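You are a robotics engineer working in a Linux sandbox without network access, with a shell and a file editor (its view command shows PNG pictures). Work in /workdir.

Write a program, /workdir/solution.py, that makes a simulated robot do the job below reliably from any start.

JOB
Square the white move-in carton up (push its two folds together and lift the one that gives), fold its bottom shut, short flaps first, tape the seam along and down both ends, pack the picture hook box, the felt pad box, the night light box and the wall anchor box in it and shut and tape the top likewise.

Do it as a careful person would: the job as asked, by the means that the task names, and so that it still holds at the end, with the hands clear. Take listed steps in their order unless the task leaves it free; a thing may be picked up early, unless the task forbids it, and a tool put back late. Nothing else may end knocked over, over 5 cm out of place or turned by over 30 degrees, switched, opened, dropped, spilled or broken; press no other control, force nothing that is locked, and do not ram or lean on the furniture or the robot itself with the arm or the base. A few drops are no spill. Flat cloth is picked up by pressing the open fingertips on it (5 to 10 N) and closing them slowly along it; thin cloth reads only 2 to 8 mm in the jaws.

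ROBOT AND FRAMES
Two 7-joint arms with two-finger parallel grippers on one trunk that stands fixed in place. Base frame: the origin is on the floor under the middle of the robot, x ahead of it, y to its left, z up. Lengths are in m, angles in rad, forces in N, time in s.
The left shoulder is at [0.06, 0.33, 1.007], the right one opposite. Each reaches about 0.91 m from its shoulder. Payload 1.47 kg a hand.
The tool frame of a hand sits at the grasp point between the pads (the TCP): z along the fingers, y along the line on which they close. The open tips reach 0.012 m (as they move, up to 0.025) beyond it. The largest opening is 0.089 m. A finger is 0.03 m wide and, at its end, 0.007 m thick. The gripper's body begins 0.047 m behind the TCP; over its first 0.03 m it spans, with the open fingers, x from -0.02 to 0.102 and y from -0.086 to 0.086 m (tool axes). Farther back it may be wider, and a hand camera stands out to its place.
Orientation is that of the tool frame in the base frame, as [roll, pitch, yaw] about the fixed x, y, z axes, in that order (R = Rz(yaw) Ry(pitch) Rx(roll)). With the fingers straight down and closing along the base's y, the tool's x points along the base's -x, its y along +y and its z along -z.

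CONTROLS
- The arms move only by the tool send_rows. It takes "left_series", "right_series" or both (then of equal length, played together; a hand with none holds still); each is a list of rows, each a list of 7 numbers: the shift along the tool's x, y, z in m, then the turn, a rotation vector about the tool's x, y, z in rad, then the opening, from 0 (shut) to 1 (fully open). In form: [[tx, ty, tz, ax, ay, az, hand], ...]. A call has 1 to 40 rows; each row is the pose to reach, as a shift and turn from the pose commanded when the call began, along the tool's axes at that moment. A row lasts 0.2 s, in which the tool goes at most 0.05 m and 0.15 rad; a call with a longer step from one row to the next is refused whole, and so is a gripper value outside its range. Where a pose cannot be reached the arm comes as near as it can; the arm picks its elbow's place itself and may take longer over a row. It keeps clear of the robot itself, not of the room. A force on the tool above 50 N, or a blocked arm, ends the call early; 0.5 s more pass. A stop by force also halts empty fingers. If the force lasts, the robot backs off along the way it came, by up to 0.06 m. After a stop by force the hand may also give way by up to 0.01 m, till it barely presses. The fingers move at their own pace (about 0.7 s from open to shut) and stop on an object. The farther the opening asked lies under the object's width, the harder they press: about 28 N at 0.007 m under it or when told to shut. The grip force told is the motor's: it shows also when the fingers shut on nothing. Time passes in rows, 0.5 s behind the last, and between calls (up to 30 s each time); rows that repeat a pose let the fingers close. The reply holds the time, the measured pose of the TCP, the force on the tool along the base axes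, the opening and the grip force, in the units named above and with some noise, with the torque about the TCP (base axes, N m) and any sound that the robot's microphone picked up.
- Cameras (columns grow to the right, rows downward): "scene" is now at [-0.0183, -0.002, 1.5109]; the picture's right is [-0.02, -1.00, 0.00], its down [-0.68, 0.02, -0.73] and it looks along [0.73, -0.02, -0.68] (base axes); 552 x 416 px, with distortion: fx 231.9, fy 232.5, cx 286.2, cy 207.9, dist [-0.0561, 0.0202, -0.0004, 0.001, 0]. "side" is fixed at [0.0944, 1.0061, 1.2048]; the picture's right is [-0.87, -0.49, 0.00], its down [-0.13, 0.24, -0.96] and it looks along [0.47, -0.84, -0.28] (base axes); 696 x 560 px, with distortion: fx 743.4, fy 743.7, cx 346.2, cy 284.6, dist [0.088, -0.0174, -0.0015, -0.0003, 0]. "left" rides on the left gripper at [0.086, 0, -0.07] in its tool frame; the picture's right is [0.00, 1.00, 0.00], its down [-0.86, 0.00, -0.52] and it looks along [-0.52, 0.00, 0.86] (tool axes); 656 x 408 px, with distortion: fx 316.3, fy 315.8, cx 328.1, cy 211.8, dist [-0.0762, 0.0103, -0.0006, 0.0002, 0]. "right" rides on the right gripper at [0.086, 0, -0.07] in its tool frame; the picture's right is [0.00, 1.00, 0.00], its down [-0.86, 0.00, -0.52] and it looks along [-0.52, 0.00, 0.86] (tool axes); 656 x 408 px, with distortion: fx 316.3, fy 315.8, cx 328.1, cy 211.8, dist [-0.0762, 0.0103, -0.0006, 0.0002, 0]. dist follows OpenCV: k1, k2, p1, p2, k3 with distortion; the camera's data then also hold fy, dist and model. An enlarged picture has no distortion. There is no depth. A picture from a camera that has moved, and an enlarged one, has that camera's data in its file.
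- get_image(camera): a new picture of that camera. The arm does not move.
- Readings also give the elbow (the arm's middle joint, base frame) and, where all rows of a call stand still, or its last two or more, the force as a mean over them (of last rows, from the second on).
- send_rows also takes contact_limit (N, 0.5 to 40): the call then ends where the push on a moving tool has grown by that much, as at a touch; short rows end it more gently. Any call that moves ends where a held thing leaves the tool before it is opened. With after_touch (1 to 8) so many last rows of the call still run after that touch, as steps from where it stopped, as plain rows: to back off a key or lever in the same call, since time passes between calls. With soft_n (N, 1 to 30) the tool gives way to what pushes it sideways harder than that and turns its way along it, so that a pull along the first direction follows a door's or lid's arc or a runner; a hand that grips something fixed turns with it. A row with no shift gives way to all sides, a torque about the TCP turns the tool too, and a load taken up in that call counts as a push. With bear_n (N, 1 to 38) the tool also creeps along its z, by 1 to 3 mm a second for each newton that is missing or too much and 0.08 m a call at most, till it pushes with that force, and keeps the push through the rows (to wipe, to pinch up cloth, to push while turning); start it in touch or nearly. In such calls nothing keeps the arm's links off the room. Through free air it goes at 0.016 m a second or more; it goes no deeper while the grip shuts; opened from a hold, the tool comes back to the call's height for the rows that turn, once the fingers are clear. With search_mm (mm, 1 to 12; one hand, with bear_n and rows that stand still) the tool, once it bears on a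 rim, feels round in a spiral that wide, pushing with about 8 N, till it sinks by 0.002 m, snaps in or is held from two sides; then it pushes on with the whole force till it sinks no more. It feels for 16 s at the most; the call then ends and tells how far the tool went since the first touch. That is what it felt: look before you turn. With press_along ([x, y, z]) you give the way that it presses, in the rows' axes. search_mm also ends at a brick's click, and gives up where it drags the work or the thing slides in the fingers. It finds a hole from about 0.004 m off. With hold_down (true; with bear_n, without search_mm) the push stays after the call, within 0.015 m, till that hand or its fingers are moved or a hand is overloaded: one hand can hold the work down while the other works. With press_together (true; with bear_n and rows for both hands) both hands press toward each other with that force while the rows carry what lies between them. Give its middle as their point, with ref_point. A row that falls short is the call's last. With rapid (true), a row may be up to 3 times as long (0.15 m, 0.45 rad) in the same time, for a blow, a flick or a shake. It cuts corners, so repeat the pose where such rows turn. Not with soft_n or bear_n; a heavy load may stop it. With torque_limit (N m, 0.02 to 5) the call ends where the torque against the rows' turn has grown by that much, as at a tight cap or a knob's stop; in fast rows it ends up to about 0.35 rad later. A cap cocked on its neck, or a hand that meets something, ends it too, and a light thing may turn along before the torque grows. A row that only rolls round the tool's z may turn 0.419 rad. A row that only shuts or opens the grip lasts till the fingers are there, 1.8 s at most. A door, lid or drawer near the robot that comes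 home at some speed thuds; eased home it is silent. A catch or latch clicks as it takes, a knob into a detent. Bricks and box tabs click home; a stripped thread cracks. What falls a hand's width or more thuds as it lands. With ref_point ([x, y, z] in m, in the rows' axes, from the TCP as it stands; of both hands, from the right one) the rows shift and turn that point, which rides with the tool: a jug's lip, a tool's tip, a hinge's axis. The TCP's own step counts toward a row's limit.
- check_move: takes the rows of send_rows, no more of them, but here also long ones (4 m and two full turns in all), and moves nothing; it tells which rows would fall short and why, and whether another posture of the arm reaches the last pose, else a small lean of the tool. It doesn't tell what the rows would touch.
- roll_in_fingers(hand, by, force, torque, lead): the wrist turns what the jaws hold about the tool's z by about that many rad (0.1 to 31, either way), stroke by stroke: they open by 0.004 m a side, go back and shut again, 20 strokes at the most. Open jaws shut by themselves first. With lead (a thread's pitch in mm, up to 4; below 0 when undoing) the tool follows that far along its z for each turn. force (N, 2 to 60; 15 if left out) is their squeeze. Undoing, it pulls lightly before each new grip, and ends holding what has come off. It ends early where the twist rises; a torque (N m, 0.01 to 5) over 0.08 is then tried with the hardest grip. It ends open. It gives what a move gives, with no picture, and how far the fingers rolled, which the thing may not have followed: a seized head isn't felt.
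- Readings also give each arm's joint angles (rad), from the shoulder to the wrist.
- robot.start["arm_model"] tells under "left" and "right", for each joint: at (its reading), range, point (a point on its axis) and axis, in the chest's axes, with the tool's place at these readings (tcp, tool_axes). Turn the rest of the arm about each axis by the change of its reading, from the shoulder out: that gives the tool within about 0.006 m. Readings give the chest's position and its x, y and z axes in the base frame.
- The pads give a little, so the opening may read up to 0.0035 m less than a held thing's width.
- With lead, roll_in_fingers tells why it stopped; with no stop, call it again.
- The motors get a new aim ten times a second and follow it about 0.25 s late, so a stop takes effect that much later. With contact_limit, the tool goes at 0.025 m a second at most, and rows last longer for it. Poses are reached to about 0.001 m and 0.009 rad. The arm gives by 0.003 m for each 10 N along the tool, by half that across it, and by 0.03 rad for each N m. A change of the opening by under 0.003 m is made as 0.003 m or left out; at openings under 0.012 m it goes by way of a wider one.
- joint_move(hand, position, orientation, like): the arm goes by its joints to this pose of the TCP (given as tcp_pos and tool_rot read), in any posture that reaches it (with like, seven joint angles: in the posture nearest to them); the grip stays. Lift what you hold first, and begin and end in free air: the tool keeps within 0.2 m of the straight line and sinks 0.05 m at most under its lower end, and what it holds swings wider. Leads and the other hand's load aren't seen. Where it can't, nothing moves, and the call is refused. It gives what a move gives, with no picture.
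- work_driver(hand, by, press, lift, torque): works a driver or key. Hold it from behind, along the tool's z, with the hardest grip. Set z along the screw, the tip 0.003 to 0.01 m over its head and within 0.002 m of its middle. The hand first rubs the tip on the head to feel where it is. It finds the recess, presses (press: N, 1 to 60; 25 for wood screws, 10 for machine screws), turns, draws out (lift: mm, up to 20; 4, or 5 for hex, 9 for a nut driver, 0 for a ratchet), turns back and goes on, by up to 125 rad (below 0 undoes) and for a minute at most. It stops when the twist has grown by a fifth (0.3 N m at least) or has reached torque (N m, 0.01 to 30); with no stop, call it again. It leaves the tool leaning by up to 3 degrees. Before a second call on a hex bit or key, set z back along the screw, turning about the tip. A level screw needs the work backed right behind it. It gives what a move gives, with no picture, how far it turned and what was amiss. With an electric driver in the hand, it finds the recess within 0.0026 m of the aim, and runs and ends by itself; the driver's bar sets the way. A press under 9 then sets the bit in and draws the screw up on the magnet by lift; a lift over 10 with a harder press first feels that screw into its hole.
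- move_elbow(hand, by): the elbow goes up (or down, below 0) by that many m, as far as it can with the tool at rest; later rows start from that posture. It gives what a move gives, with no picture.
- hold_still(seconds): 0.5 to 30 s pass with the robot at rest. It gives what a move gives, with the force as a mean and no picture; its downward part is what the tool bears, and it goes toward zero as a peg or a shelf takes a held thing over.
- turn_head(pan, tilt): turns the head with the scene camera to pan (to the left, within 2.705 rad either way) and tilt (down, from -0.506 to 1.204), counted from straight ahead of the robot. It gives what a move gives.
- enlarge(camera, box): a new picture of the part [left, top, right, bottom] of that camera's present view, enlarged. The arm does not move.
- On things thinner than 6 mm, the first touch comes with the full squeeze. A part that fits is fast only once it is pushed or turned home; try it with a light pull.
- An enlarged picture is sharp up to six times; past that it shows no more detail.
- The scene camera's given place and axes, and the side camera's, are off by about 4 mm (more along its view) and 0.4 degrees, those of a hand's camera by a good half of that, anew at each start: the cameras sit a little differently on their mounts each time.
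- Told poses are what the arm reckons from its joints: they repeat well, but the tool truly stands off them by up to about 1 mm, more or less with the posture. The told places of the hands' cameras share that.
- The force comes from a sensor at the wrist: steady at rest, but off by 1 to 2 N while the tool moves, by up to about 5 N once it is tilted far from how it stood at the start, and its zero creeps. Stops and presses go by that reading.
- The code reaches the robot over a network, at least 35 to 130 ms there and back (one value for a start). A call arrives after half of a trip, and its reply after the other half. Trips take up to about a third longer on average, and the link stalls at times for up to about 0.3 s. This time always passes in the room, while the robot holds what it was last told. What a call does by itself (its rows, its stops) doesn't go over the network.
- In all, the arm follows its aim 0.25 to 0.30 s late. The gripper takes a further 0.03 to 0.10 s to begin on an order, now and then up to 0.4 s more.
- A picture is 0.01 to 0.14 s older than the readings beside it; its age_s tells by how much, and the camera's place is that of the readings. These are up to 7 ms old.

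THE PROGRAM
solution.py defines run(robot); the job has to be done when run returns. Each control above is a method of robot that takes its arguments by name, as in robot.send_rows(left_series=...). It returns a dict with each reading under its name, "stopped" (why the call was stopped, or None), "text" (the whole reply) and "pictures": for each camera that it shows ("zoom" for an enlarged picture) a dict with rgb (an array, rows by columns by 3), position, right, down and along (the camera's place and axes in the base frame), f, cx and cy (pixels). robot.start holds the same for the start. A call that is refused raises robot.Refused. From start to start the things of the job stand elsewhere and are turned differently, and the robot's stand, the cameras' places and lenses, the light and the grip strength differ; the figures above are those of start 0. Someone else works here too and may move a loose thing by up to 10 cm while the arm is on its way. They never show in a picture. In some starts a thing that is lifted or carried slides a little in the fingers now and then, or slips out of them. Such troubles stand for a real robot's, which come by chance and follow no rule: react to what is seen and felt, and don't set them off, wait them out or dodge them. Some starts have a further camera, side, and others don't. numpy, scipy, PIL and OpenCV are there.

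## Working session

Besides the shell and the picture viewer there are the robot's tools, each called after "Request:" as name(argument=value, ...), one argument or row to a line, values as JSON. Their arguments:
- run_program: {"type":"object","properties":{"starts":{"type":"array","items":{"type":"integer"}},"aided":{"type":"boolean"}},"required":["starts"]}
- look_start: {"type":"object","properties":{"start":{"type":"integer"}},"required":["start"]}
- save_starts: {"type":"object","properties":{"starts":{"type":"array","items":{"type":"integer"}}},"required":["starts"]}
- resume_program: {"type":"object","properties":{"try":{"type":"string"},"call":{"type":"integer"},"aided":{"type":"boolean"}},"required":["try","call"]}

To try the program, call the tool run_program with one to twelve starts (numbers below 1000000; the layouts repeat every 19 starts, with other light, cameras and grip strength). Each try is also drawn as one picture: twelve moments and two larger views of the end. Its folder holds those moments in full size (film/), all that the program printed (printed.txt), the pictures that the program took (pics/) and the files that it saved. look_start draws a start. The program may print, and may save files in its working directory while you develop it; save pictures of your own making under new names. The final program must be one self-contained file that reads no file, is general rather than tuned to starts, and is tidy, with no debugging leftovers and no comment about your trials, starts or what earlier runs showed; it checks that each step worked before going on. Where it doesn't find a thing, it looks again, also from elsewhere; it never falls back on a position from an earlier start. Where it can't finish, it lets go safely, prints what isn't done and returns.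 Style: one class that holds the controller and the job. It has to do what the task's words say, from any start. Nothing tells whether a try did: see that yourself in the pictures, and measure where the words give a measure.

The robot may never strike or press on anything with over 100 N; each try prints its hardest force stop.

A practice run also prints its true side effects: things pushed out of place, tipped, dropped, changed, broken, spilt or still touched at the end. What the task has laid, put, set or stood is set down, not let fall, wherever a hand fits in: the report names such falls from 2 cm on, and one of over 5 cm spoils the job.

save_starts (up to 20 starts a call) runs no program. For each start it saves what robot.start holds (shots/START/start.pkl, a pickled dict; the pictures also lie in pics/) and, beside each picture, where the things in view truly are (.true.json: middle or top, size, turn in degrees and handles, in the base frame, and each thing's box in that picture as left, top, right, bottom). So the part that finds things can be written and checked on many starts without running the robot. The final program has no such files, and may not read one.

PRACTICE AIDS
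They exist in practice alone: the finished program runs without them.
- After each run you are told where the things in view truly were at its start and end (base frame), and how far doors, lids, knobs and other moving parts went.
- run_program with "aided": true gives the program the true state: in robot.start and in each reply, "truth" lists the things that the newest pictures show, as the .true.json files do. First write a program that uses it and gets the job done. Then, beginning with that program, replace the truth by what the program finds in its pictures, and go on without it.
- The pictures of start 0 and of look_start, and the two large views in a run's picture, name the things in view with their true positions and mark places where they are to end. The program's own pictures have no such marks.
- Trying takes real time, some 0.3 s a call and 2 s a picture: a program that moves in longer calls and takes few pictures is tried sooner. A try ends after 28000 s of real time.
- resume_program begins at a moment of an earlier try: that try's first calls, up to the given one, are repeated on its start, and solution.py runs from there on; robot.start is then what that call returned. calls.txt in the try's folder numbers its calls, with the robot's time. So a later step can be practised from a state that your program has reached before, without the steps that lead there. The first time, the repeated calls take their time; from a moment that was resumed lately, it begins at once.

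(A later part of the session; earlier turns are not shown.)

Request:
run_program(
  starts=[134,138,139,140,141,142,143,144,145,146,147,148],
)

```text
start 134: the program ran to its end; ended at 921 s after 471 calls; force stops 0; side effects: none; picture: runs/094_start134/film.png
truly, at the start (base frame, m): picture hook box middle [0.652, 0.213, 0.766], turned -79.0 degrees; white move-in carton inside top [0.545, -0.23, 0.818], turned -90.0 degrees; felt pad box middle [0.674, 0.099, 0.763], turned -79.0 degrees; night light box middle [0.75, 0.233, 0.768], turned -79.0 degrees; wall anchor box middle [0.772, 0.119, 0.765], turned -79.0 degrees; white move-in carton back bottom flap middle [0.501, -0.38, 0.751], turned to 0.0 degrees (shut 90.0, open 0.0); white move-in carton right bottom flap middle [0.505, -0.415, 0.744], turned to -0.0 degrees (shut 90.0, open 0.0); white move-in carton front bottom flap middle [0.501, -0.23, 0.742], turned to 0.0 degrees (shut 90.0, open 0.0); white move-in carton back wall middle [0.59, -0.38, 0.751], turned to 178.0 degrees (shut 90.0, open 0.0); white move-in carton left bottom flap middle [0.505, -0.195, 0.748], turned to 0.0 degrees (shut 90.0, open 0.0); white move-in carton right wall middle [0.59, -0.415, 0.744], turned to 2.0 degrees (shut 90.0, open 0.0); white move-in carton left wall middle [0.59, -0.195, 0.748], turned to 2.0 degrees (shut 90.0, open 0.0); white move-in carton back top flap middle [0.679, -0.38, 0.751], turned to 0.0 degrees (shut 90.0, open 0.0); white move-in carton right top flap middle [0.675, -0.415, 0.744], turned to -0.0 degrees (shut 90.0, open 0.0); white move-in carton front top flap middle [0.679, -0.23, 0.742], turned to 0.0 degrees (shut 90.0, open 0.0); white move-in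 carton left top flap middle [0.675, -0.195, 0.748], turned to 0.0 degrees (shut 90.0, open 0.0)
truly, at the end (base frame, m): white move-in carton middle [0.559, -0.193, 0.792], turned 155.0 degrees; picture hook box middle [0.627, -0.162, 0.764], turned -115.0 degrees; white move-in carton inside top [0.591, -0.124, 0.748], turned 155.0 degrees; felt pad box middle [0.564, -0.133, 0.76], turned -115.0 degrees; night light box middle [0.63, -0.163, 0.8], turned -115.0 degrees; wall anchor box middle [0.568, -0.135, 0.79], turned -115.0 degrees; red tape gun middle [0.619, -0.578, 0.769], turned 0.0 degrees
truly, parts that move: white move-in carton back bottom flap turns from 90 (shut) to 0 (open) degrees: 0 at the start, 0 to 90.4 on the way, 90 at the end; white move-in carton right bottom flap turns from 90 (shut) to 0 (open) degrees: -0 at the start, -0 to 146.8 on the way, 89.7 at the end; white move-in carton front bottom flap turns from 90 (shut) to 0 (open) degrees: 0 at the start, -0.1 to 90.5 on the way, 90 at the end; white move-in carton back wall turns from 90 (shut) to 0 (open) degrees: 178 at the start, 45 to 178 on the way, 91.6 at the end; white move-in carton left bottom flap turns from 90 (shut) to 0 (open) degrees: 0 at the start, 0 to 158.7 on the way, 89.7 at the end; white move-in carton right wall turns from 90 (shut) to 0 (open) degrees: 2 at the start, 2 to 135 on the way, 88.4 at the end; white move-in carton left wall turns from 90 (shut) to 0 (open) degrees: 2 at the start, 2 to 135 on the way, 88.4 at the end; white move-in carton back top flap turns from 90 (shut) to 0 (open) degrees: 0 at the start, -59.1 to 90.9 on the way, 90.3 at the end
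The carton is packed and taped.

start 138: the program ran to its end; ended at 1032 s after 518 calls; force stops 0; side effects: none; picture: runs/094_start138/film.png
truly, at the start (base frame, m): white move-in carton middle [0.635, -0.15, 0.742], turned -87.0 degrees; picture hook box middle [0.794, 0.209, 0.766], turned -127.0 degrees; white move-in carton inside top [0.591, -0.152, 0.818], turned -87.0 degrees; felt pad box middle [0.724, 0.117, 0.763], turned -127.0 degrees; night light box middle [0.874, 0.149, 0.768], turned -127.0 degrees; wall anchor box middle [0.804, 0.056, 0.765], turned -127.0 degrees; white move-in carton back bottom flap middle [0.554, -0.304, 0.751], turned to 0.0 degrees (shut 90.0, open 0.0); white move-in carton right bottom flap middle [0.559, -0.339, 0.744], turned to -0.0 degrees (shut 90.0, open 0.0); white move-in carton back wall middle [0.643, -0.3, 0.751], turned to 178.0 degrees (shut 90.0, open 0.0); white move-in carton right wall middle [0.644, -0.335, 0.744], turned to 2.0 degrees (shut 90.0, open 0.0); white move-in carton front bottom flap middle [0.547, -0.154, 0.742], turned to 0.0 degrees (shut 90.0, open 0.0); white move-in carton left bottom flap middle [0.549, -0.119, 0.748], turned to 0.0 degrees (shut 90.0, open 0.0); white move-in carton left wall middle [0.634, -0.115, 0.748], turned to 2.0 degrees (shut 90.0, open 0.0); white move-in carton back top flap middle [0.731, -0.295, 0.751], turned to 0.0 degrees (shut 90.0, open 0.0); white move-in carton right top flap middle [0.729, -0.33, 0.744], turned to -0.0 degrees (shut 90.0, open 0.0); white move-in carton front top flap middle [0.724, -0.145, 0.742], turned to 0.0 degrees (shut 90.0, open 0.0)
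truly, at the end (base frame, m): white move-in carton middle [0.617, -0.231, 0.792], turned 163.0 degrees; picture hook box middle [0.678, -0.19, 0.764], turned 74.0 degrees; white move-in carton inside top [0.639, -0.157, 0.748], turned 163.0 degrees; felt pad box middle [0.613, -0.17, 0.76], turned 73.0 degrees; night light box middle [0.684, -0.194, 0.8], turned 73.0 degrees; wall anchor box middle [0.615, -0.172, 0.79], turned 73.0 degrees
truly, parts that move: white move-in carton back bottom flap turns from 90 (shut) to 0 (open) degrees: 0 at the start, -1.5 to 90.3 on the way, 90 at the end; white move-in carton right bottom flap turns from 90 (shut) to 0 (open) degrees: -0 at the start, -0 to 148.1 on the way, 89.7 at the end; white move-in carton back wall turns from 90 (shut) to 0 (open) degrees: 178 at the start, 45 to 178 on the way, 92.4 at the end; white move-in carton right wall turns from 90 (shut) to 0 (open) degrees: 2 at the start, 2 to 135 on the way, 87.6 at the end; white move-in carton front bottom flap turns from 90 (shut) to 0 (open) degrees: 0 at the start, -0.1 to 90.3 on the way, 90 at the end; white move-in carton left bottom flap turns from 90 (shut) to 0 (open) degrees: 0 at the start, 0 to 157.5 on the way, 89.7 at the end; white move-in carton left wall turns from 90 (shut) to 0 (open) degrees: 2 at the start, 2 to 135 on the way, 87.6 at the end; white move-in carton back top flap turns from 90 (shut) to 0 (open) degrees: 0 at the start, -59 to 90.8 on the way, 90.3 at the end
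The carton is packed and taped.

start 139: the program ran to its end; ended at 922 s after 462 calls; force stops 0; side effects: none; picture: runs/094_start139/film.png
truly, at the start (base frame, m): white move-in carton middle [0.666, -0.107, 0.742], turned -107.0 degrees; picture hook box middle [0.506, 0.244, 0.766], turned -17.0 degrees; white move-in carton inside top [0.624, -0.094, 0.818], turned -107.0 degrees; felt pad box middle [0.617, 0.21, 0.763], turned -17.0 degrees; night light box middle [0.536, 0.34, 0.768], turned -17.0 degrees; wall anchor box middle [0.647, 0.305, 0.765], turned -17.0 degrees; spares board middle [0.577, 0.275, 0.744], turned -17.0 degrees; white move-in carton back bottom flap middle [0.537, -0.224, 0.751], turned to 0.0 degrees (shut 90.0, open 0.0); white move-in carton right bottom flap middle [0.531, -0.259, 0.744], turned to -0.0 degrees (shut 90.0, open 0.0); white move-in carton front bottom flap middle [0.581, -0.081, 0.742], turned to 0.0 degrees (shut 90.0, open 0.0); white move-in carton left bottom flap middle [0.595, -0.048, 0.748], turned to 0.0 degrees (shut 90.0, open 0.0); white move-in carton back wall middle [0.622, -0.25, 0.751], turned to 178.0 degrees (shut 90.0, open 0.0)
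truly, at the end (base frame, m): white move-in carton middle [0.614, -0.232, 0.792], turned 164.0 degrees; picture hook box middle [0.676, -0.193, 0.764], turned 74.0 degrees; white move-in carton inside top [0.636, -0.158, 0.748], turned 164.0 degrees; felt pad box middle [0.607, -0.174, 0.76], turned -106.0 degrees; night light box middle [0.682, -0.19, 0.8], turned -106.0 degrees; wall anchor box middle [0.612, -0.173, 0.79], turned -105.0 degrees; red tape gun middle [0.647, -0.52, 0.769], turned 21.0 degrees
truly, parts that move: white move-in carton back bottom flap turns from 90 (shut) to 0 (open) degrees: 0 at the start, -1.5 to 90.4 on the way, 90 at the end; white move-in carton right bottom flap turns from 90 (shut) to 0 (open) degrees: -0 at the start, -0 to 150.2 on the way, 89.7 at the end; white move-in carton front bottom flap turns from 90 (shut) to 0 (open) degrees: 0 at the start, 0 to 90.5 on the way, 90 at the end; white move-in carton left bottom flap turns from 90 (shut) to 0 (open) degrees: 0 at the start, 0 to 157.6 on the way, 89.7 at the end; white move-in carton back wall turns from 90 (shut) to 0 (open) degrees: 178 at the start, 45 to 178 on the way, 91.7 at the end; white move-in carton left wall turns from 90 (shut) to 0 (open) degrees: 2 at the start, 2 to 135 on the way, 88.3 at the end; white move-in carton back top flap turns from 90 (shut) to 0 (open) degrees: 0 at the start, -58.8 to 91 on the way, 90.3 at the end; white move-in carton front top flap turns from 90 (shut) to 0 (open) degrees: 0 at the start, -108.8 to 90.3 on the way, 90.2 at the end
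The carton is packed and taped.

start 140: the program ran to its end; ended at 374 s after 181 calls; force stops 0; side effects: none; picture: runs/094_start140/film.png
truly, at the start (base frame, m): white move-in carton middle [0.632, -0.18, 0.742], turned -96.0 degrees; picture hook box middle [0.693, 0.198, 0.766], turned 173.0 degrees; white move-in carton inside top [0.588, -0.175, 0.818], turned -96.0 degrees; felt pad box middle [0.577, 0.211, 0.763], turned 173.0 degrees; night light box middle [0.681, 0.099, 0.768], turned 173.0 degrees; wall anchor box middle [0.566, 0.112, 0.765], turned 173.0 degrees; spares board middle [0.629, 0.155, 0.744], turned 173.0 degrees; white move-in carton front bottom flap middle [0.544, -0.171, 0.742], turned to 0.0 degrees (shut 90.0, open 0.0); white move-in carton back bottom flap middle [0.529, -0.32, 0.751], turned to 0.0 degrees (shut 90.0, open 0.0); white move-in carton left bottom flap middle [0.551, -0.136, 0.748], turned to 0.0 degrees (shut 90.0, open 0.0); white move-in carton right bottom flap middle [0.53, -0.355, 0.744], turned to -0.0 degrees (shut 90.0, open 0.0); white move-in carton back wall middle [0.618, -0.329, 0.751], turned to 178.0 degrees (shut 90.0, open 0.0); white move-in carton left wall middle [0.636, -0.145, 0.748], turned to 2.0 degrees (shut 90.0, open 0.0); white move-in carton right wall middle [0.614, -0.364, 0.744], turned to 2.0 degrees (shut 90.0, open 0.0)
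truly, at the end (base frame, m): white move-in carton middle [0.607, -0.224, 0.866], turned -14.0 degrees; picture hook box middle [0.693, 0.198, 0.766], turned 173.0 degrees; white move-in carton inside top [0.626, -0.149, 0.911], turned -14.0 degrees; felt pad box middle [0.577, 0.211, 0.763], turned 173.0 degrees; night light box middle [0.681, 0.099, 0.768], turned 173.0 degrees; wall anchor box middle [0.566, 0.112, 0.765], turned 173.0 degrees
truly, parts that move: white move-in carton front bottom flap turns from 90 (shut) to 0 (open) degrees: 0 at the start, 0 to 90.5 on the way, 53.4 at the end; white move-in carton back bottom flap turns from 90 (shut) to 0 (open) degrees: 0 at the start, -1.5 to 90.4 on the way, 53.3 at the end; white move-in carton left bottom flap turns from 90 (shut) to 0 (open) degrees: 0 at the start, 0 to 157.9 on the way, 95.7 at the end; white move-in carton right bottom flap turns from 90 (shut) to 0 (open) degrees: -0 at the start, -0 to 152.5 on the way, 92.1 at the end; white move-in carton back wall turns from 90 (shut) to 0 (open) degrees: 178 at the start, 45 to 178 on the way, 92.6 at the end; white move-in carton left wall turns from 90 (shut) to 0 (open) degrees: 2 at the start, 2 to 135 on the way, 87.4 at the end; white move-in carton right wall turns from 90 (shut) to 0 (open) degrees: 2 at the start, 2 to 135 on the way, 87.4 at the end; white move-in carton back top flap turns from 90 (shut) to 0 (open) degrees: 0 at the start, -1.7 to 1.6 on the way, 1.3 at the end
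Trouble: the tape gun has slipped in the right hand
Trouble: the tape gun is not to be seen
Trouble: the tape gun is not to be seen
Trouble: the tape gun is not to be seen
Trouble: the tape gun is not to be seen
Trouble: the tape gun is not to be seen
Not done: shutting and taping the bottom; turning the carton upright; packing the picture hook box; packing the felt pad box; packing the night light box; packing the wall anchor box; shutting and taping the top; putting the tape gun back.

start 141: the program ran to its end; ended at 174 s after 99 calls; force stops 0; side effects: none; picture: runs/094_start141/film.png
truly, at the start (base frame, m): white move-in carton middle [0.69, -0.18, 0.742], turned -90.0 degrees; picture hook box middle [0.639, 0.158, 0.766], turned 39.0 degrees; white move-in carton inside top [0.645, -0.18, 0.818], turned -90.0 degrees; felt pad box middle [0.73, 0.23, 0.763], turned 39.0 degrees; night light box middle [0.577, 0.235, 0.768], turned 39.0 degrees; wall anchor box middle [0.667, 0.308, 0.765], turned 39.0 degrees; white move-in carton left bottom flap middle [0.605, -0.145, 0.748], turned to 0.0 degrees (shut 90.0, open 0.0); white move-in carton front bottom flap middle [0.601, -0.18, 0.742], turned to 0.0 degrees (shut 90.0, open 0.0); white move-in carton back bottom flap middle [0.601, -0.33, 0.751], turned to 0.0 degrees (shut 90.0, open 0.0); white move-in carton left wall middle [0.69, -0.145, 0.748], turned to 2.0 degrees (shut 90.0, open 0.0); white move-in carton right bottom flap middle [0.605, -0.365, 0.744], turned to -0.0 degrees (shut 90.0, open 0.0); white move-in carton back wall middle [0.69, -0.33, 0.751], turned to 178.0 degrees (shut 90.0, open 0.0)
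truly, at the end (base frame, m): white move-in carton middle [0.69, -0.18, 0.742], turned -90.0 degrees; picture hook box middle [0.639, 0.158, 0.766], turned 39.0 degrees; white move-in carton inside top [0.645, -0.18, 0.818], turned -90.0 degrees; felt pad box middle [0.73, 0.23, 0.763], turned 39.0 degrees; night light box middle [0.577, 0.235, 0.768], turned 39.0 degrees; wall anchor box middle [0.667, 0.308, 0.765], turned 39.0 degrees
truly, parts that move: white move-in carton left bottom flap turns from 90 (shut) to 0 (open) degrees: 0 at the start, 0 to 0 on the way, 0 at the end; white move-in carton front bottom flap turns from 90 (shut) to 0 (open) degrees: 0 at the start, 0 to 0 on the way, 0 at the end; white move-in carton back bottom flap turns from 90 (shut) to 0 (open) degrees: 0 at the start, 0 to 0 on the way, 0 at the end; white move-in carton left wall turns from 90 (shut) to 0 (open) degrees: 2 at the start, 2 to 2 on the way, 2 at the end; white move-in carton right bottom flap turns from 90 (shut) to 0 (open) degrees: -0 at the start, -0 to -0 on the way, -0 at the end; white move-in carton back wall turns from 90 (shut) to 0 (open) degrees: 178 at the start, 178 to 178 on the way, 178 at the end; white move-in carton back top flap turns from 90 (shut) to 0 (open) degrees: 0 at the start, 0 to 0 on the way, 0 at the end; white move-in carton front top flap turns from 90 (shut) to 0 (open) degrees: 0 at the start, 0 to 0 on the way, 0 at the end
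Trouble: the cameras do not agree on the flat carton
Trouble: the cameras do not agree on the flat carton
Trouble: the cameras do not agree on the flat carton
Trouble: the cameras do not agree on the flat carton
Trouble: the cameras do not agree on the flat carton
Trouble: the cameras do not agree on the flat carton
Not done: squaring the carton up; standing it bottom up; folding the bottom's short flaps; shutting and taping the bottom; turning the carton upright; packing the picture hook box; packing the felt pad box; packing the night light box; packing the wall anchor box; shutting and taping the top; putting the tape gun back.

start 142: the program ran to its end; ended at 951 s after 488 calls; force stops 0; side effects: none; picture: runs/094_start142/film.png
truly, at the start (base frame, m): white move-in carton middle [0.645, -0.234, 0.742], turned -100.0 degrees; picture hook box middle [0.69, 0.113, 0.766], turned -175.0 degrees; white move-in carton inside top [0.601, -0.226, 0.818], turned -100.0 degrees; felt pad box middle [0.575, 0.103, 0.763], turned -175.0 degrees; night light box middle [0.699, 0.013, 0.768], turned -175.0 degrees; wall anchor box middle [0.583, 0.003, 0.765], turned -175.0 degrees; white move-in carton front bottom flap middle [0.557, -0.219, 0.742], turned to 0.0 degrees (shut 90.0, open 0.0); white move-in carton left bottom flap middle [0.567, -0.185, 0.748], turned to 0.0 degrees (shut 90.0, open 0.0); white move-in carton back bottom flap middle [0.532, -0.366, 0.751], turned to 0.0 degrees (shut 90.0, open 0.0); spares board middle [0.637, 0.058, 0.744], turned -175.0 degrees; white move-in carton right bottom flap middle [0.53, -0.402, 0.744], turned to -0.0 degrees (shut 90.0, open 0.0); white move-in carton left wall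 middle [0.651, -0.199, 0.748], turned to 2.0 degrees (shut 90.0, open 0.0); white move-in carton back wall middle [0.62, -0.381, 0.751], turned to 178.0 degrees (shut 90.0, open 0.0)
truly, at the end (base frame, m): white move-in carton middle [0.568, -0.291, 0.792], turned 171.0 degrees; picture hook box middle [0.628, -0.24, 0.764], turned 82.0 degrees; white move-in carton inside top [0.581, -0.215, 0.748], turned 171.0 degrees; felt pad box middle [0.559, -0.23, 0.759], turned 82.0 degrees; night light box middle [0.627, -0.246, 0.8], turned 82.0 degrees; wall anchor box middle [0.562, -0.232, 0.79], turned 81.0 degrees; red tape gun middle [0.584, -0.561, 0.769], turned 7.0 degrees
truly, parts that move: white move-in carton front bottom flap turns from 90 (shut) to 0 (open) degrees: 0 at the start, -0.1 to 90.3 on the way, 90 at the end; white move-in carton left bottom flap turns from 90 (shut) to 0 (open) degrees: 0 at the start, 0 to 156.9 on the way, 89.7 at the end; white move-in carton back bottom flap turns from 90 (shut) to 0 (open) degrees: 0 at the start, -1.5 to 90.3 on the way, 90 at the end; white move-in carton right bottom flap turns from 90 (shut) to 0 (open) degrees: -0 at the start, -0 to 148.8 on the way, 89.7 at the end; white move-in carton left wall turns from 90 (shut) to 0 (open) degrees: 2 at the start, 2 to 135 on the way, 87.6 at the end; white move-in carton back wall turns from 90 (shut) to 0 (open) degrees: 178 at the start, 45 to 178 on the way, 92.4 at the end; white move-in carton back top flap turns from 90 (shut) to 0 (open) degrees: 0 at the start, -59.1 to 90.8 on the way, 90.3 at the end; white move-in carton front top flap turns from 90 (shut) to 0 (open) degrees: 0 at the start, -108.4 to 90.3 on the way, 90.2 at the end
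The carton is packed and taped.

start 143: the program ran to its end; ended at 920 s after 487 calls; force stops 0; side effects: none; picture: runs/094_start143/film.png
truly, at the start (base frame, m): white move-in carton middle [0.655, -0.277, 0.742], turned -106.0 degrees; picture hook box middle [0.63, 0.131, 0.766], turned 78.0 degrees; white move-in carton inside top [0.612, -0.265, 0.818], turned -106.0 degrees; felt pad box middle [0.655, 0.245, 0.763], turned 78.0 degrees; night light box middle [0.533, 0.152, 0.768], turned 78.0 degrees; wall anchor box middle [0.557, 0.266, 0.765], turned 78.0 degrees; white move-in carton left bottom flap middle [0.583, -0.22, 0.748], turned to 0.0 degrees (shut 90.0, open 0.0); white move-in carton front bottom flap middle [0.569, -0.252, 0.742], turned to 0.0 degrees (shut 90.0, open 0.0); spares board middle [0.594, 0.198, 0.744], turned 78.0 degrees; white move-in carton back bottom flap middle [0.528, -0.396, 0.751], turned to 0.0 degrees (shut 90.0, open 0.0); white move-in carton right bottom flap middle [0.522, -0.431, 0.744], turned to -0.0 degrees (shut 90.0, open 0.0); white move-in carton left wall middle [0.664, -0.243, 0.748], turned to 2.0 degrees (shut 90.0, open 0.0); white move-in carton back wall middle [0.613, -0.421, 0.751], turned to 178.0 degrees (shut 90.0, open 0.0)
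truly, at the end (base frame, m): white move-in carton middle [0.606, -0.225, 0.792], turned 163.0 degrees; picture hook box middle [0.668, -0.184, 0.764], turned 74.0 degrees; white move-in carton inside top [0.628, -0.151, 0.748], turned 163.0 degrees; felt pad box middle [0.603, -0.165, 0.76], turned -106.0 degrees; night light box middle [0.673, -0.187, 0.8], turned 74.0 degrees; wall anchor box middle [0.605, -0.166, 0.79], turned 74.0 degrees; red tape gun middle [0.673, -0.624, 0.769], turned 7.0 degrees
truly, parts that move: white move-in carton left bottom flap turns from 90 (shut) to 0 (open) degrees: 0 at the start, 0 to 154.7 on the way, 89.7 at the end; white move-in carton front bottom flap turns from 90 (shut) to 0 (open) degrees: 0 at the start, -0.1 to 90.5 on the way, 90 at the end; white move-in carton back bottom flap turns from 90 (shut) to 0 (open) degrees: 0 at the start, -1.5 to 90.4 on the way, 90 at the end; white move-in carton right bottom flap turns from 90 (shut) to 0 (open) degrees: -0 at the start, -0 to 151.5 on the way, 89.7 at the end; white move-in carton left wall turns from 90 (shut) to 0 (open) degrees: 2 at the start, 2 to 135 on the way, 88.2 at the end; white move-in carton back wall turns from 90 (shut) to 0 (open) degrees: 178 at the start, 45 to 178 on the way, 91.8 at the end; white move-in carton back top flap turns from 90 (shut) to 0 (open) degrees: 0 at the start, -58.8 to 91 on the way, 90.3 at the end; white move-in carton front top flap turns from 90 (shut) to 0 (open) degrees: 0 at the start, -108.8 to 90.3 on the way, 90.2 at the end
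The carton is packed and taped.

start 144: the program ran to its end; ended at 910 s after 474 calls; force stops 0; side effects: none; picture: runs/094_start144/film.png
truly, at the start (base frame, m): white move-in carton middle [0.59, -0.28, 0.742], turned -90.0 degrees; picture hook box middle [0.538, 0.032, 0.766], turned -79.0 degrees; white move-in carton inside top [0.545, -0.28, 0.818], turned -90.0 degrees; felt pad box middle [0.559, -0.082, 0.763], turned -79.0 degrees; night light box middle [0.636, 0.05, 0.768], turned -79.0 degrees; wall anchor box middle [0.657, -0.064, 0.765], turned -79.0 degrees; white move-in carton back bottom flap middle [0.501, -0.43, 0.751], turned to 0.0 degrees (shut 90.0, open 0.0); white move-in carton front bottom flap middle [0.501, -0.28, 0.742], turned to 0.0 degrees (shut 90.0, open 0.0); spares board middle [0.598, -0.016, 0.744], turned -79.0 degrees; white move-in carton left bottom flap middle [0.505, -0.245, 0.748], turned to 0.0 degrees (shut 90.0, open 0.0); white move-in carton right bottom flap middle [0.505, -0.465, 0.744], turned to -0.0 degrees (shut 90.0, open 0.0); white move-in carton back wall middle [0.59, -0.43, 0.751], turned to 178.0 degrees (shut 90.0, open 0.0); white move-in carton left wall middle [0.59, -0.245, 0.748], turned to 2.0 degrees (shut 90.0, open 0.0); white move-in carton right wall middle [0.59, -0.465, 0.744], turned to 2.0 degrees (shut 90.0, open 0.0); white move-in carton back top flap middle [0.679, -0.43, 0.751], turned to 0.0 degrees (shut 90.0, open 0.0); white move-in carton front top flap middle [0.679, -0.28, 0.742], turned to 0.0 degrees (shut 90.0, open 0.0)
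truly, at the end (base frame, m): white move-in carton middle [0.55, -0.357, 0.792], turned 166.0 degrees; picture hook box middle [0.61, -0.313, 0.764], turned -104.0 degrees; white move-in carton inside top [0.569, -0.282, 0.748], turned 166.0 degrees; felt pad box middle [0.542, -0.292, 0.76], turned -103.0 degrees; night light box middle [0.616, -0.314, 0.8], turned -105.0 degrees; wall anchor box middle [0.542, -0.291, 0.79], turned -104.0 degrees; red tape gun middle [0.597, -0.62, 0.769], turned 15.0 degrees; white move-in carton front top flap middle [0.56, -0.32, 0.843], turned to 90.2 degrees (shut 90.0, open 0.0)
truly, parts that move: white move-in carton back bottom flap turns from 90 (shut) to 0 (open) degrees: 0 at the start, -1.5 to 90.4 on the way, 90 at the end; white move-in carton front bottom flap turns from 90 (shut) to 0 (open) degrees: 0 at the start, -0.1 to 90.5 on the way, 90 at the end; white move-in carton left bottom flap turns from 90 (shut) to 0 (open) degrees: 0 at the start, 0 to 160.7 on the way, 89.7 at the end; white move-in carton right bottom flap turns from 90 (shut) to 0 (open) degrees: -0 at the start, -0 to 151.3 on the way, 89.7 at the end; white move-in carton back wall turns from 90 (shut) to 0 (open) degrees: 178 at the start, 45 to 178 on the way, 91.9 at the end; white move-in carton left wall turns from 90 (shut) to 0 (open) degrees: 2 at the start, 2 to 135 on the way, 88.1 at the end; white move-in carton right wall turns from 90 (shut) to 0 (open) degrees: 2 at the start, 2 to 135 on the way, 88.1 at the end; white move-in carton back top flap turns from 90 (shut) to 0 (open) degrees: 0 at the start, -59.4 to 91 on the way, 90.3 at the end
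The carton is packed and taped.

start 145: the program ran to its end; ended at 927 s after 465 calls; force stops 0; side effects: none; picture: runs/094_start145/film.png
truly, at the start (base frame, m): picture hook box middle [0.62, 0.228, 0.766], turned -90.0 degrees; white move-in carton inside top [0.545, -0.28, 0.818], turned -90.0 degrees; felt pad box middle [0.62, 0.112, 0.763], turned -90.0 degrees; night light box middle [0.72, 0.228, 0.768], turned -90.0 degrees; wall anchor box middle [0.72, 0.112, 0.765], turned -90.0 degrees; white move-in carton left bottom flap middle [0.505, -0.245, 0.748], turned to 0.0 degrees (shut 90.0, open 0.0); white move-in carton front bottom flap middle [0.501, -0.28, 0.742], turned to 0.0 degrees (shut 90.0, open 0.0); white move-in carton left wall middle [0.59, -0.245, 0.748], turned to 2.0 degrees (shut 90.0, open 0.0); white move-in carton back bottom flap middle [0.501, -0.43, 0.751], turned to 0.0 degrees (shut 90.0, open 0.0); white move-in carton right bottom flap middle [0.505, -0.465, 0.744], turned to -0.0 degrees (shut 90.0, open 0.0); white move-in carton back wall middle [0.59, -0.43, 0.751], turned to 178.0 degrees (shut 90.0, open 0.0); white move-in carton left top flap middle [0.675, -0.245, 0.748], turned to 0.0 degrees (shut 90.0, open 0.0); white move-in carton front top flap middle [0.679, -0.28, 0.742], turned to 0.0 degrees (shut 90.0, open 0.0)
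truly, at the end (base frame, m): white move-in carton middle [0.564, -0.2, 0.792], turned 154.0 degrees; picture hook box middle [0.631, -0.168, 0.764], turned -115.0 degrees; white move-in carton inside top [0.598, -0.131, 0.748], turned 154.0 degrees; felt pad box middle [0.571, -0.139, 0.76], turned -117.0 degrees; night light box middle [0.635, -0.172, 0.8], turned -118.0 degrees; wall anchor box middle [0.574, -0.14, 0.79], turned -116.0 degrees; red tape gun middle [0.615, -0.626, 0.769], turned 0.0 degrees
truly, parts that move: white move-in carton left bottom flap turns from 90 (shut) to 0 (open) degrees: 0 at the start, 0 to 160.4 on the way, 89.7 at the end; white move-in carton front bottom flap turns from 90 (shut) to 0 (open) degrees: 0 at the start, 0 to 90.4 on the way, 90 at the end; white move-in carton left wall turns from 90 (shut) to 0 (open) degrees: 2 at the start, 2 to 135 on the way, 87.5 at the end; white move-in carton back bottom flap turns from 90 (shut) to 0 (open) degrees: 0 at the start, -1.5 to 90.3 on the way, 90 at the end; white move-in carton right bottom flap turns from 90 (shut) to 0 (open) degrees: -0 at the start, -0 to 149.4 on the way, 89.7 at the end; white move-in carton back wall turns from 90 (shut) to 0 (open) degrees: 178 at the start, 45 to 178 on the way, 92.5 at the end; white move-in carton left top flap turns from 90 (shut) to 0 (open) degrees: 0 at the start, 0 to 104.8 on the way, 90 at the end; white move-in carton front top flap turns from 90 (shut) to 0 (open) degrees: 0 at the start, -108.8 to 90.3 on the way, 90.2 at the end
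The carton is packed and taped.

start 146: the program ran to its end; ended at 940 s after 470 calls; force stops 0; side effects: none; picture: runs/094_start146/film.png
truly, at the start (base frame, m): white move-in carton middle [0.6, -0.183, 0.742], turned -91.0 degrees; picture hook box middle [0.696, 0.106, 0.766], turned 179.0 degrees; white move-in carton inside top [0.556, -0.183, 0.818], turned -91.0 degrees; felt pad box middle [0.58, 0.109, 0.763], turned 179.0 degrees; night light box middle [0.694, 0.006, 0.768], turned 179.0 degrees; wall anchor box middle [0.578, 0.009, 0.765], turned 179.0 degrees; white move-in carton back bottom flap middle [0.51, -0.332, 0.751], turned to 0.0 degrees (shut 90.0, open 0.0); white move-in carton front bottom flap middle [0.512, -0.182, 0.742], turned to 0.0 degrees (shut 90.0, open 0.0); white move-in carton right bottom flap middle [0.513, -0.367, 0.744], turned to -0.0 degrees (shut 90.0, open 0.0); white move-in carton left bottom flap middle [0.516, -0.147, 0.748], turned to 0.0 degrees (shut 90.0, open 0.0); white move-in carton back wall middle [0.598, -0.333, 0.751], turned to 178.0 degrees (shut 90.0, open 0.0); white move-in carton right wall middle [0.598, -0.368, 0.744], turned to 2.0 degrees (shut 90.0, open 0.0); white move-in carton left wall middle [0.601, -0.148, 0.748], turned to 2.0 degrees (shut 90.0, open 0.0); white move-in carton back top flap middle [0.687, -0.334, 0.751], turned to 0.0 degrees (shut 90.0, open 0.0); white move-in carton front top flap middle [0.689, -0.184, 0.742], turned to 0.0 degrees (shut 90.0, open 0.0); white move-in carton right top flap middle [0.683, -0.369, 0.744], turned to -0.0 degrees (shut 90.0, open 0.0)
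truly, at the end (base frame, m): white move-in carton middle [0.583, -0.279, 0.792], turned 167.0 degrees; picture hook box middle [0.644, -0.232, 0.764], turned 78.0 degrees; white move-in carton inside top [0.6, -0.204, 0.748], turned 167.0 degrees; felt pad box middle [0.579, -0.216, 0.759], turned 78.0 degrees; night light box middle [0.649, -0.233, 0.8], turned 78.0 degrees; wall anchor box middle [0.579, -0.219, 0.79], turned 77.0 degrees
truly, parts that move: white move-in carton back bottom flap turns from 90 (shut) to 0 (open) degrees: 0 at the start, -1.5 to 90.4 on the way, 90 at the end; white move-in carton front bottom flap turns from 90 (shut) to 0 (open) degrees: 0 at the start, -0.1 to 90.5 on the way, 90 at the end; white move-in carton right bottom flap turns from 90 (shut) to 0 (open) degrees: -0 at the start, -0 to 150.6 on the way, 89.7 at the end; white move-in carton left bottom flap turns from 90 (shut) to 0 (open) degrees: 0 at the start, 0 to 158.1 on the way, 89.7 at the end; white move-in carton back wall turns from 90 (shut) to 0 (open) degrees: 178 at the start, 45 to 178 on the way, 91.8 at the end; white move-in carton right wall turns from 90 (shut) to 0 (open) degrees: 2 at the start, 2 to 135 on the way, 88.2 at the end; white move-in carton left wall turns from 90 (shut) to 0 (open) degrees: 2 at the start, 2 to 135 on the way, 88.2 at the end; white move-in carton back top flap turns from 90 (shut) to 0 (open) degrees: 0 at the start, -59.1 to 91 on the way, 90.3 at the end
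The carton is packed and taped.

start 147: the program ran to its end; ended at 165 s after 101 calls; force stops 0; side effects: none; picture: runs/094_start147/film.png
truly, at the start (base frame, m): white move-in carton middle [0.596, -0.222, 0.742], turned -68.0 degrees; picture hook box middle [0.61, 0.174, 0.766], turned -134.0 degrees; white move-in carton inside top [0.555, -0.238, 0.818], turned -68.0 degrees; felt pad box middle [0.53, 0.09, 0.763], turned -134.0 degrees; night light box middle [0.682, 0.105, 0.768], turned -134.0 degrees; wall anchor box middle [0.602, 0.021, 0.765], turned -134.0 degrees; spares board middle [0.606, 0.097, 0.744], turned -134.0 degrees; white move-in carton left bottom flap middle [0.504, -0.221, 0.748], turned to 0.0 degrees (shut 90.0, open 0.0); white move-in carton front bottom flap middle [0.514, -0.255, 0.742], turned to 0.0 degrees (shut 90.0, open 0.0); white move-in carton left wall middle [0.583, -0.189, 0.748], turned to 2.0 degrees (shut 90.0, open 0.0); white move-in carton back bottom flap middle [0.569, -0.394, 0.751], turned to 0.0 degrees (shut 90.0, open 0.0); white move-in carton right bottom flap middle [0.586, -0.425, 0.744], turned to -0.0 degrees (shut 90.0, open 0.0); white move-in carton back wall middle [0.652, -0.361, 0.751], turned to 178.0 degrees (shut 90.0, open 0.0); white move-in carton left top flap middle [0.662, -0.158, 0.748], turned to 0.0 degrees (shut 90.0, open 0.0); white move-in carton front top flap middle [0.679, -0.189, 0.742], turned to 0.0 degrees (shut 90.0, open 0.0)
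truly, at the end (base frame, m): white move-in carton middle [0.596, -0.222, 0.742], turned -68.0 degrees; picture hook box middle [0.61, 0.174, 0.766], turned -134.0 degrees; white move-in carton inside top [0.555, -0.238, 0.818], turned -68.0 degrees; felt pad box middle [0.53, 0.09, 0.763], turned -134.0 degrees; night light box middle [0.682, 0.105, 0.768], turned -134.0 degrees; wall anchor box middle [0.602, 0.021, 0.765], turned -134.0 degrees; red tape gun middle [0.607, -0.557, 0.769], turned -3.0 degrees; white move-in carton right bottom flap middle [0.586, -0.425, 0.744], turned to -0.0 degrees (shut 90.0, open 0.0)
truly, parts that move: white move-in carton left bottom flap turns from 90 (shut) to 0 (open) degrees: 0 at the start, 0 to 0 on the way, 0 at the end; white move-in carton front bottom flap turns from 90 (shut) to 0 (open) degrees: 0 at the start, 0 to 0 on the way, 0 at the end; white move-in carton left wall turns from 90 (shut) to 0 (open) degrees: 2 at the start, 2 to 2 on the way, 2 at the end; white move-in carton back bottom flap turns from 90 (shut) to 0 (open) degrees: 0 at the start, 0 to 0 on the way, 0 at the end; white move-in carton right bottom flap turns from 90 (shut) to 0 (open) degrees: -0 at the start, -0 to -0 on the way, -0 at the end; white move-in carton back wall turns from 90 (shut) to 0 (open) degrees: 178 at the start, 178 to 178 on the way, 178 at the end; white move-in carton left top flap turns from 90 (shut) to 0 (open) degrees: 0 at the start, 0 to 0 on the way, 0 at the end; white move-in carton front top flap turns from 90 (shut) to 0 (open) degrees: 0 at the start, 0 to 0 on the way, 0 at the end
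Trouble: the cameras do not agree on the flat carton
Trouble: the cameras do not agree on the flat carton
Trouble: the cameras do not agree on the flat carton
Trouble: the cameras do not agree on the flat carton
Trouble: the cameras do not agree on the flat carton
Trouble: the cameras do not agree on the flat carton
Not done: squaring the carton up; standing it bottom up; folding the bottom's short flaps; shutting and taping the bottom; turning the carton upright; packing the picture hook box; packing the felt pad box; packing the night light box; packing the wall anchor box; shutting and taping the top; putting the tape gun back.

start 148: the program ran to its end; ended at 947 s after 479 calls; force stops 0; side effects: none; picture: runs/094_start148/film.png
truly, at the start (base frame, m): white move-in carton middle [0.709, -0.347, 0.742], turned 90.0 degrees; picture hook box middle [0.682, 0.032, 0.766], turned 79.0 degrees; white move-in carton inside top [0.754, -0.347, 0.818], turned 90.0 degrees; felt pad box middle [0.704, 0.145, 0.763], turned 79.0 degrees; night light box middle [0.584, 0.05, 0.768], turned 79.0 degrees; wall anchor box middle [0.606, 0.164, 0.765], turned 79.0 degrees; white move-in carton back top flap middle [0.62, -0.197, 0.751], turned to 0.0 degrees (shut 90.0, open 0.0); white move-in carton front top flap middle [0.62, -0.347, 0.742], turned to 0.0 degrees (shut 90.0, open 0.0); white move-in carton left top flap middle [0.624, -0.382, 0.748], turned to 0.0 degrees (shut 90.0, open 0.0); white move-in carton right top flap middle [0.624, -0.162, 0.744], turned to -0.0 degrees (shut 90.0, open 0.0)
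truly, at the end (base frame, m): white move-in carton middle [0.642, -0.085, 0.792], turned -15.0 degrees; picture hook box middle [0.672, -0.193, 0.764], turned 76.0 degrees; white move-in carton inside top [0.622, -0.159, 0.748], turned -15.0 degrees; felt pad box middle [0.603, -0.176, 0.76], turned 76.0 degrees; night light box middle [0.674, -0.195, 0.8], turned 75.0 degrees; wall anchor box middle [0.609, -0.178, 0.79], turned 76.0 degrees
truly, parts that move: white move-in carton back top flap turns from 90 (shut) to 0 (open) degrees: 0 at the start, -107.1 to 90.3 on the way, 90.2 at the end; white move-in carton front top flap turns from 90 (shut) to 0 (open) degrees: 0 at the start, -58.8 to 90.6 on the way, 90.3 at the end; white move-in carton left top flap turns from 90 (shut) to 0 (open) degrees: 0 at the start, 0 to 114.7 on the way, 89.9 at the end; white move-in carton right top flap turns from 90 (shut) to 0 (open) degrees: -0 at the start, -0.1 to 104.7 on the way, 89.9 at the end; white move-in carton back wall turns from 90 (shut) to 0 (open) degrees: 178 at the start, 45 to 178 on the way, 92.5 at the end; white move-in carton left wall turns from 90 (shut) to 0 (open) degrees: 2 at the start, 2 to 135 on the way, 87.6 at the end; white move-in carton right wall turns from 90 (shut) to 0 (open) degrees: 2 at the start, 2 to 135 on the way, 87.6 at the end; white move-in carton back bottom flap turns from 90 (shut) to 0 (open) degrees: 0 at the start, -0.1 to 90.4 on the way, 90 at the end
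The carton is packed and taped.
```

```bash
cd /workdir; for s in 140 141 147; do cp -r runs/094_start$s/pics keep/f$s; done; ls keep/f141/*.png | head -20 | tr '\n' ' '; echo; ls keep/f147/*.png | head -20 | tr '\n' ' '; echo; ls keep/f140/*.png | tail -62 | xargs -n1 basename | tr '\n' ' '
```

```text
keep/f141/000_left.png keep/f141/000_right.png keep/f141/000_scene.png keep/f141/000_side.png keep/f141/007_scene.png keep/f141/008_zoom.png keep/f141/009_zoom.png keep/f141/011_right.png keep/f141/014_zoom.png keep/f141/016_right.png keep/f141/019_zoom.png keep/f141/021_right.png keep/f141/024_zoom.png keep/f141/026_scene.png keep/f141/027_zoom.png keep/f141/028_zoom.png keep/f141/030_right.png keep/f141/033_zoom.png keep/f141/036_right.png keep/f141/038_zoom.png 
keep/f147/000_left.png keep/f147/000_right.png keep/f147/000_scene.png keep/f147/000_side.png keep/f147/008_scene.png keep/f147/009_zoom.png keep/f147/010_zoom.png keep/f147/012_right.png keep/f147/015_zoom.png keep/f147/017_right.png keep/f147/020_zoom.png keep/f147/022_right.png keep/f147/025_zoom.png keep/f147/027_scene.png keep/f147/028_zoom.png keep/f147/029_zoom.png keep/f147/031_right.png keep/f147/034_zoom.png keep/f147/036_right.png keep/f147/039_zoom.png 
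000_right.png 000_scene.png 000_side.png 008_scene.png 009_zoom.png 010_zoom.png 012_right.png 015_zoom.png 016_zoom.png 017_zoom.png 018_scene.png 019_zoom.png 020_zoom.png 022_zoom.png 034_zoom.png 037_zoom.png 058_zoom.png 062_zoom.png 065_zoom.png 076_zoom.png 079_zoom.png 087_zoom.png 088_zoom.png 092_zoom.png 112_zoom.png 116_zoom.png 124_zoom.png 126_zoom.png 128_zoom.png 155_right.png 159_right.png 160_zoom.png 173_zoom.png 174_zoom.png 175_scene.png 176_zoom.png 177_zoom.png 179_right.png 182_zoom.png 183_zoom.png 184_scene.png 185_zoom.png 186_zoom.png 188_right.png 190_zoom.png 191_zoom.png 192_scene.png 193_zoom.png 194_zoom.png 196_right.png 198_zoom.png 199_zoom.png 200_scene.png 201_zoom.png 202_zoom.png 204_right.png 206_zoom.png 207_zoom.png 208_scene.png 209_zoom.png 210_zoom.png 212_right.png 
```

```bash
cd /workdir; ls; ls keep/f141 keep/f147 keep/f140; wc -l src/*.py solution.py
```

```text
__pycache__
a.sh
build.sh
cam.py
clear.py
dry.py
e.py
ed.py
exp1.py
g.py
g1.py
g2.py
ih.py
jumps.py
keep
kin.py
l.sh
lay.pkl
lib.py
lib0.py
m.sh
mont.py
p.sh
p1.py
p2.py
pics
plan.py
roll2.py
rolls.pkl
rolls.py
runs
shots
sliptest.py
solution.py
src
src_064
src_077
src_079
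src_083
src_087
src_088
src_092
src_094
start0
steps.txt
summ.py
t.py
tabs.py
v
keep/f140:
000_left.json
000_left.png
000_right.json
000_right.png
000_scene.json
000_scene.png
000_side.json
000_side.png
008_scene.json
008_scene.png
009_zoom.json
009_zoom.png
010_zoom.json
010_zoom.png
012_right.json
012_right.png
015_zoom.json
015_zoom.png
016_zoom.json
016_zoom.png
017_zoom.json
017_zoom.png
018_scene.json
018_scene.png
019_zoom.json
019_zoom.png
020_zoom.json
020_zoom.png
022_zoom.json
022_zoom.png
034_zoom.json
034_zoom.png
037_zoom.json
037_zoom.png
058_zoom.json
058_zoom.png
062_zoom.json
062_zoom.png
065_zoom.json
065_zoom.png
076_zoom.json
076_zoom.png
079_zoom.json
079_zoom.png
087_zoom.json
087_zoom.png
088_zoom.json
088_zoom.png
092_zoom.json
092_zoom.png
112_zoom.json
112_zoom.png
116_zoom.json
116_zoom.png
124_zoom.json
124_zoom.png
126_zoom.json
126_zoom.png
128_zoom.json
128_zoom.png
155_right.json
155_right.png
159_right.json
159_right.png
160_zoom.json
160_zoom.png
173_zoom.json
173_zoom.png
174_zoom.json
174_zoom.png
175_scene.json
175_scene.png
176_zoom.json
176_zoom.png
177_zoom.json
177_zoom.png
179_right.json
179_right.png
182_zoom.json
182_zoom.png
183_zoom.json
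183_zoom.png
184_scene.json
184_scene.png
185_zoom.json
185_zoom.png
186_zoom.json
186_zoom.png
188_right.json
188_right.png
190_zoom.json
190_zoom.png
191_zoom.json
191_zoom.png
192_scene.json
192_scene.png
193_zoom.json
193_zoom.png
194_zoom.json
194_zoom.png
196_right.json
196_right.png
198_zoom.json
198_zoom.png
199_zoom.json
199_zoom.png
200_scene.json
200_scene.png
201_zoom.json
201_zoom.png
202_zoom.json
202_zoom.png
204_right.json
204_right.png
206_zoom.json
206_zoom.png
207_zoom.json
207_zoom.png
208_scene.json
208_scene.png
209_zoom.json
209_zoom.png
210_zoom.json
210_zoom.png
212_right.json
212_right.png

keep/f141:
000_left.json
000_left.png
000_right.json
000_right.png
000_scene.json
000_scene.png
000_side.json
000_side.png
007_scene.json
007_scene.png
008_zoom.json
008_zoom.png
009_zoom.json
009_zoom.png
011_right.json
011_right.png
014_zoom.json
014_zoom.png
016_right.json
016_right.png
019_zoom.json
019_zoom.png
021_right.json
021_right.png
024_zoom.json
024_zoom.png
026_scene.json
026_scene.png
027_zoom.json
027_zoom.png
028_zoom.json
028_zoom.png
030_right.json
030_right.png
033_zoom.json
033_zoom.png
036_right.json
036_right.png
038_zoom.json
038_zoom.png
041_right.json
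041_right.png
043_zoom.json
043_zoom.png
046_scene.json
046_scene.png
047_zoom.json
047_zoom.png
048_zoom.json
048_zoom.png
050_right.json
050_right.png
053_zoom.json
053_zoom.png
056_right.json
056_right.png
058_zoom.json
058_zoom.png
061_right.json
061_right.png
063_zoom.json
063_zoom.png
066_scene.json
066_scene.png
067_zoom.json
067_zoom.png
068_zoom.json
068_zoom.png
070_right.json
070_right.png
073_zoom.json
073_zoom.png
076_right.json
076_right.png
078_zoom.json
078_zoom.png
081_right.json
081_right.png
083_zoom.json
083_zoom.png
085_scene.json
085_scene.png
086_zoom.json
086_zoom.png
087_zoom.json
087_zoom.png
089_right.json
089_right.png
092_zoom.json
092_zoom.png
094_right.json
094_right.png
097_zoom.json
097_zoom.png
099_right.json
099_right.png
102_zoom.json
102_zoom.png
104_scene.json
104_scene.png
105_zoom.json
105_zoom.png
106_zoom.json
106_zoom.png
108_right.json
108_right.png
111_zoom.json
111_zoom.png
113_right.json
113_right.png
115_zoom.json
115_zoom.png
118_right.json
118_right.png
120_zoom.json
120_zoom.png

keep/f147:
000_left.json
000_left.png
000_right.json
000_right.png
000_scene.json
000_scene.png
000_side.json
000_side.png
008_scene.json
008_scene.png
009_zoom.json
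009_zoom.png
010_zoom.json
010_zoom.png
012_right.json
012_right.png
015_zoom.json
015_zoom.png
017_right.json
017_right.png
020_zoom.json
020_zoom.png
022_right.json
022_right.png
025_zoom.json
025_zoom.png
027_scene.json
027_scene.png
028_zoom.json
028_zoom.png
029_zoom.json
029_zoom.png
031_right.json
031_right.png
034_zoom.json
034_zoom.png
036_right.json
036_right.png
039_zoom.json
039_zoom.png
041_right.json
041_right.png
044_zoom.json
044_zoom.png
046_scene.json
046_scene.png
047_zoom.json
047_zoom.png
048_zoom.json
048_zoom.png
050_right.json
050_right.png
053_zoom.json
053_zoom.png
055_right.json
055_right.png
058_zoom.json
058_zoom.png
060_right.json
060_right.png
063_zoom.json
063_zoom.png
065_scene.json
065_scene.png
066_zoom.json
066_zoom.png
067_zoom.json
067_zoom.png
069_right.json
069_right.png
072_zoom.json
072_zoom.png
076_right.json
076_right.png
078_zoom.json
078_zoom.png
081_right.json
081_right.png
083_zoom.json
083_zoom.png
085_scene.json
085_scene.png
086_zoom.json
086_zoom.png
087_zoom.json
087_zoom.png
089_right.json
089_right.png
092_zoom.json
092_zoom.png
094_right.json
094_right.png
097_zoom.json
097_zoom.png
099_right.json
099_right.png
102_zoom.json
102_zoom.png
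104_scene.json
104_scene.png
105_zoom.json
105_zoom.png
106_zoom.json
106_zoom.png
108_right.json
108_right.png
111_zoom.json
111_zoom.png
113_right.json
113_right.png
115_zoom.json
115_zoom.png
118_right.json
118_right.png
121_zoom.json
121_zoom.png
   443 src/a_head.py
   199 src/b_ctrl.py
   237 src/c_see.py
   791 src/d_job.py
    65 src/e_run.py
   128 src/z_dev.py
  1735 solution.py
  3598 total
```

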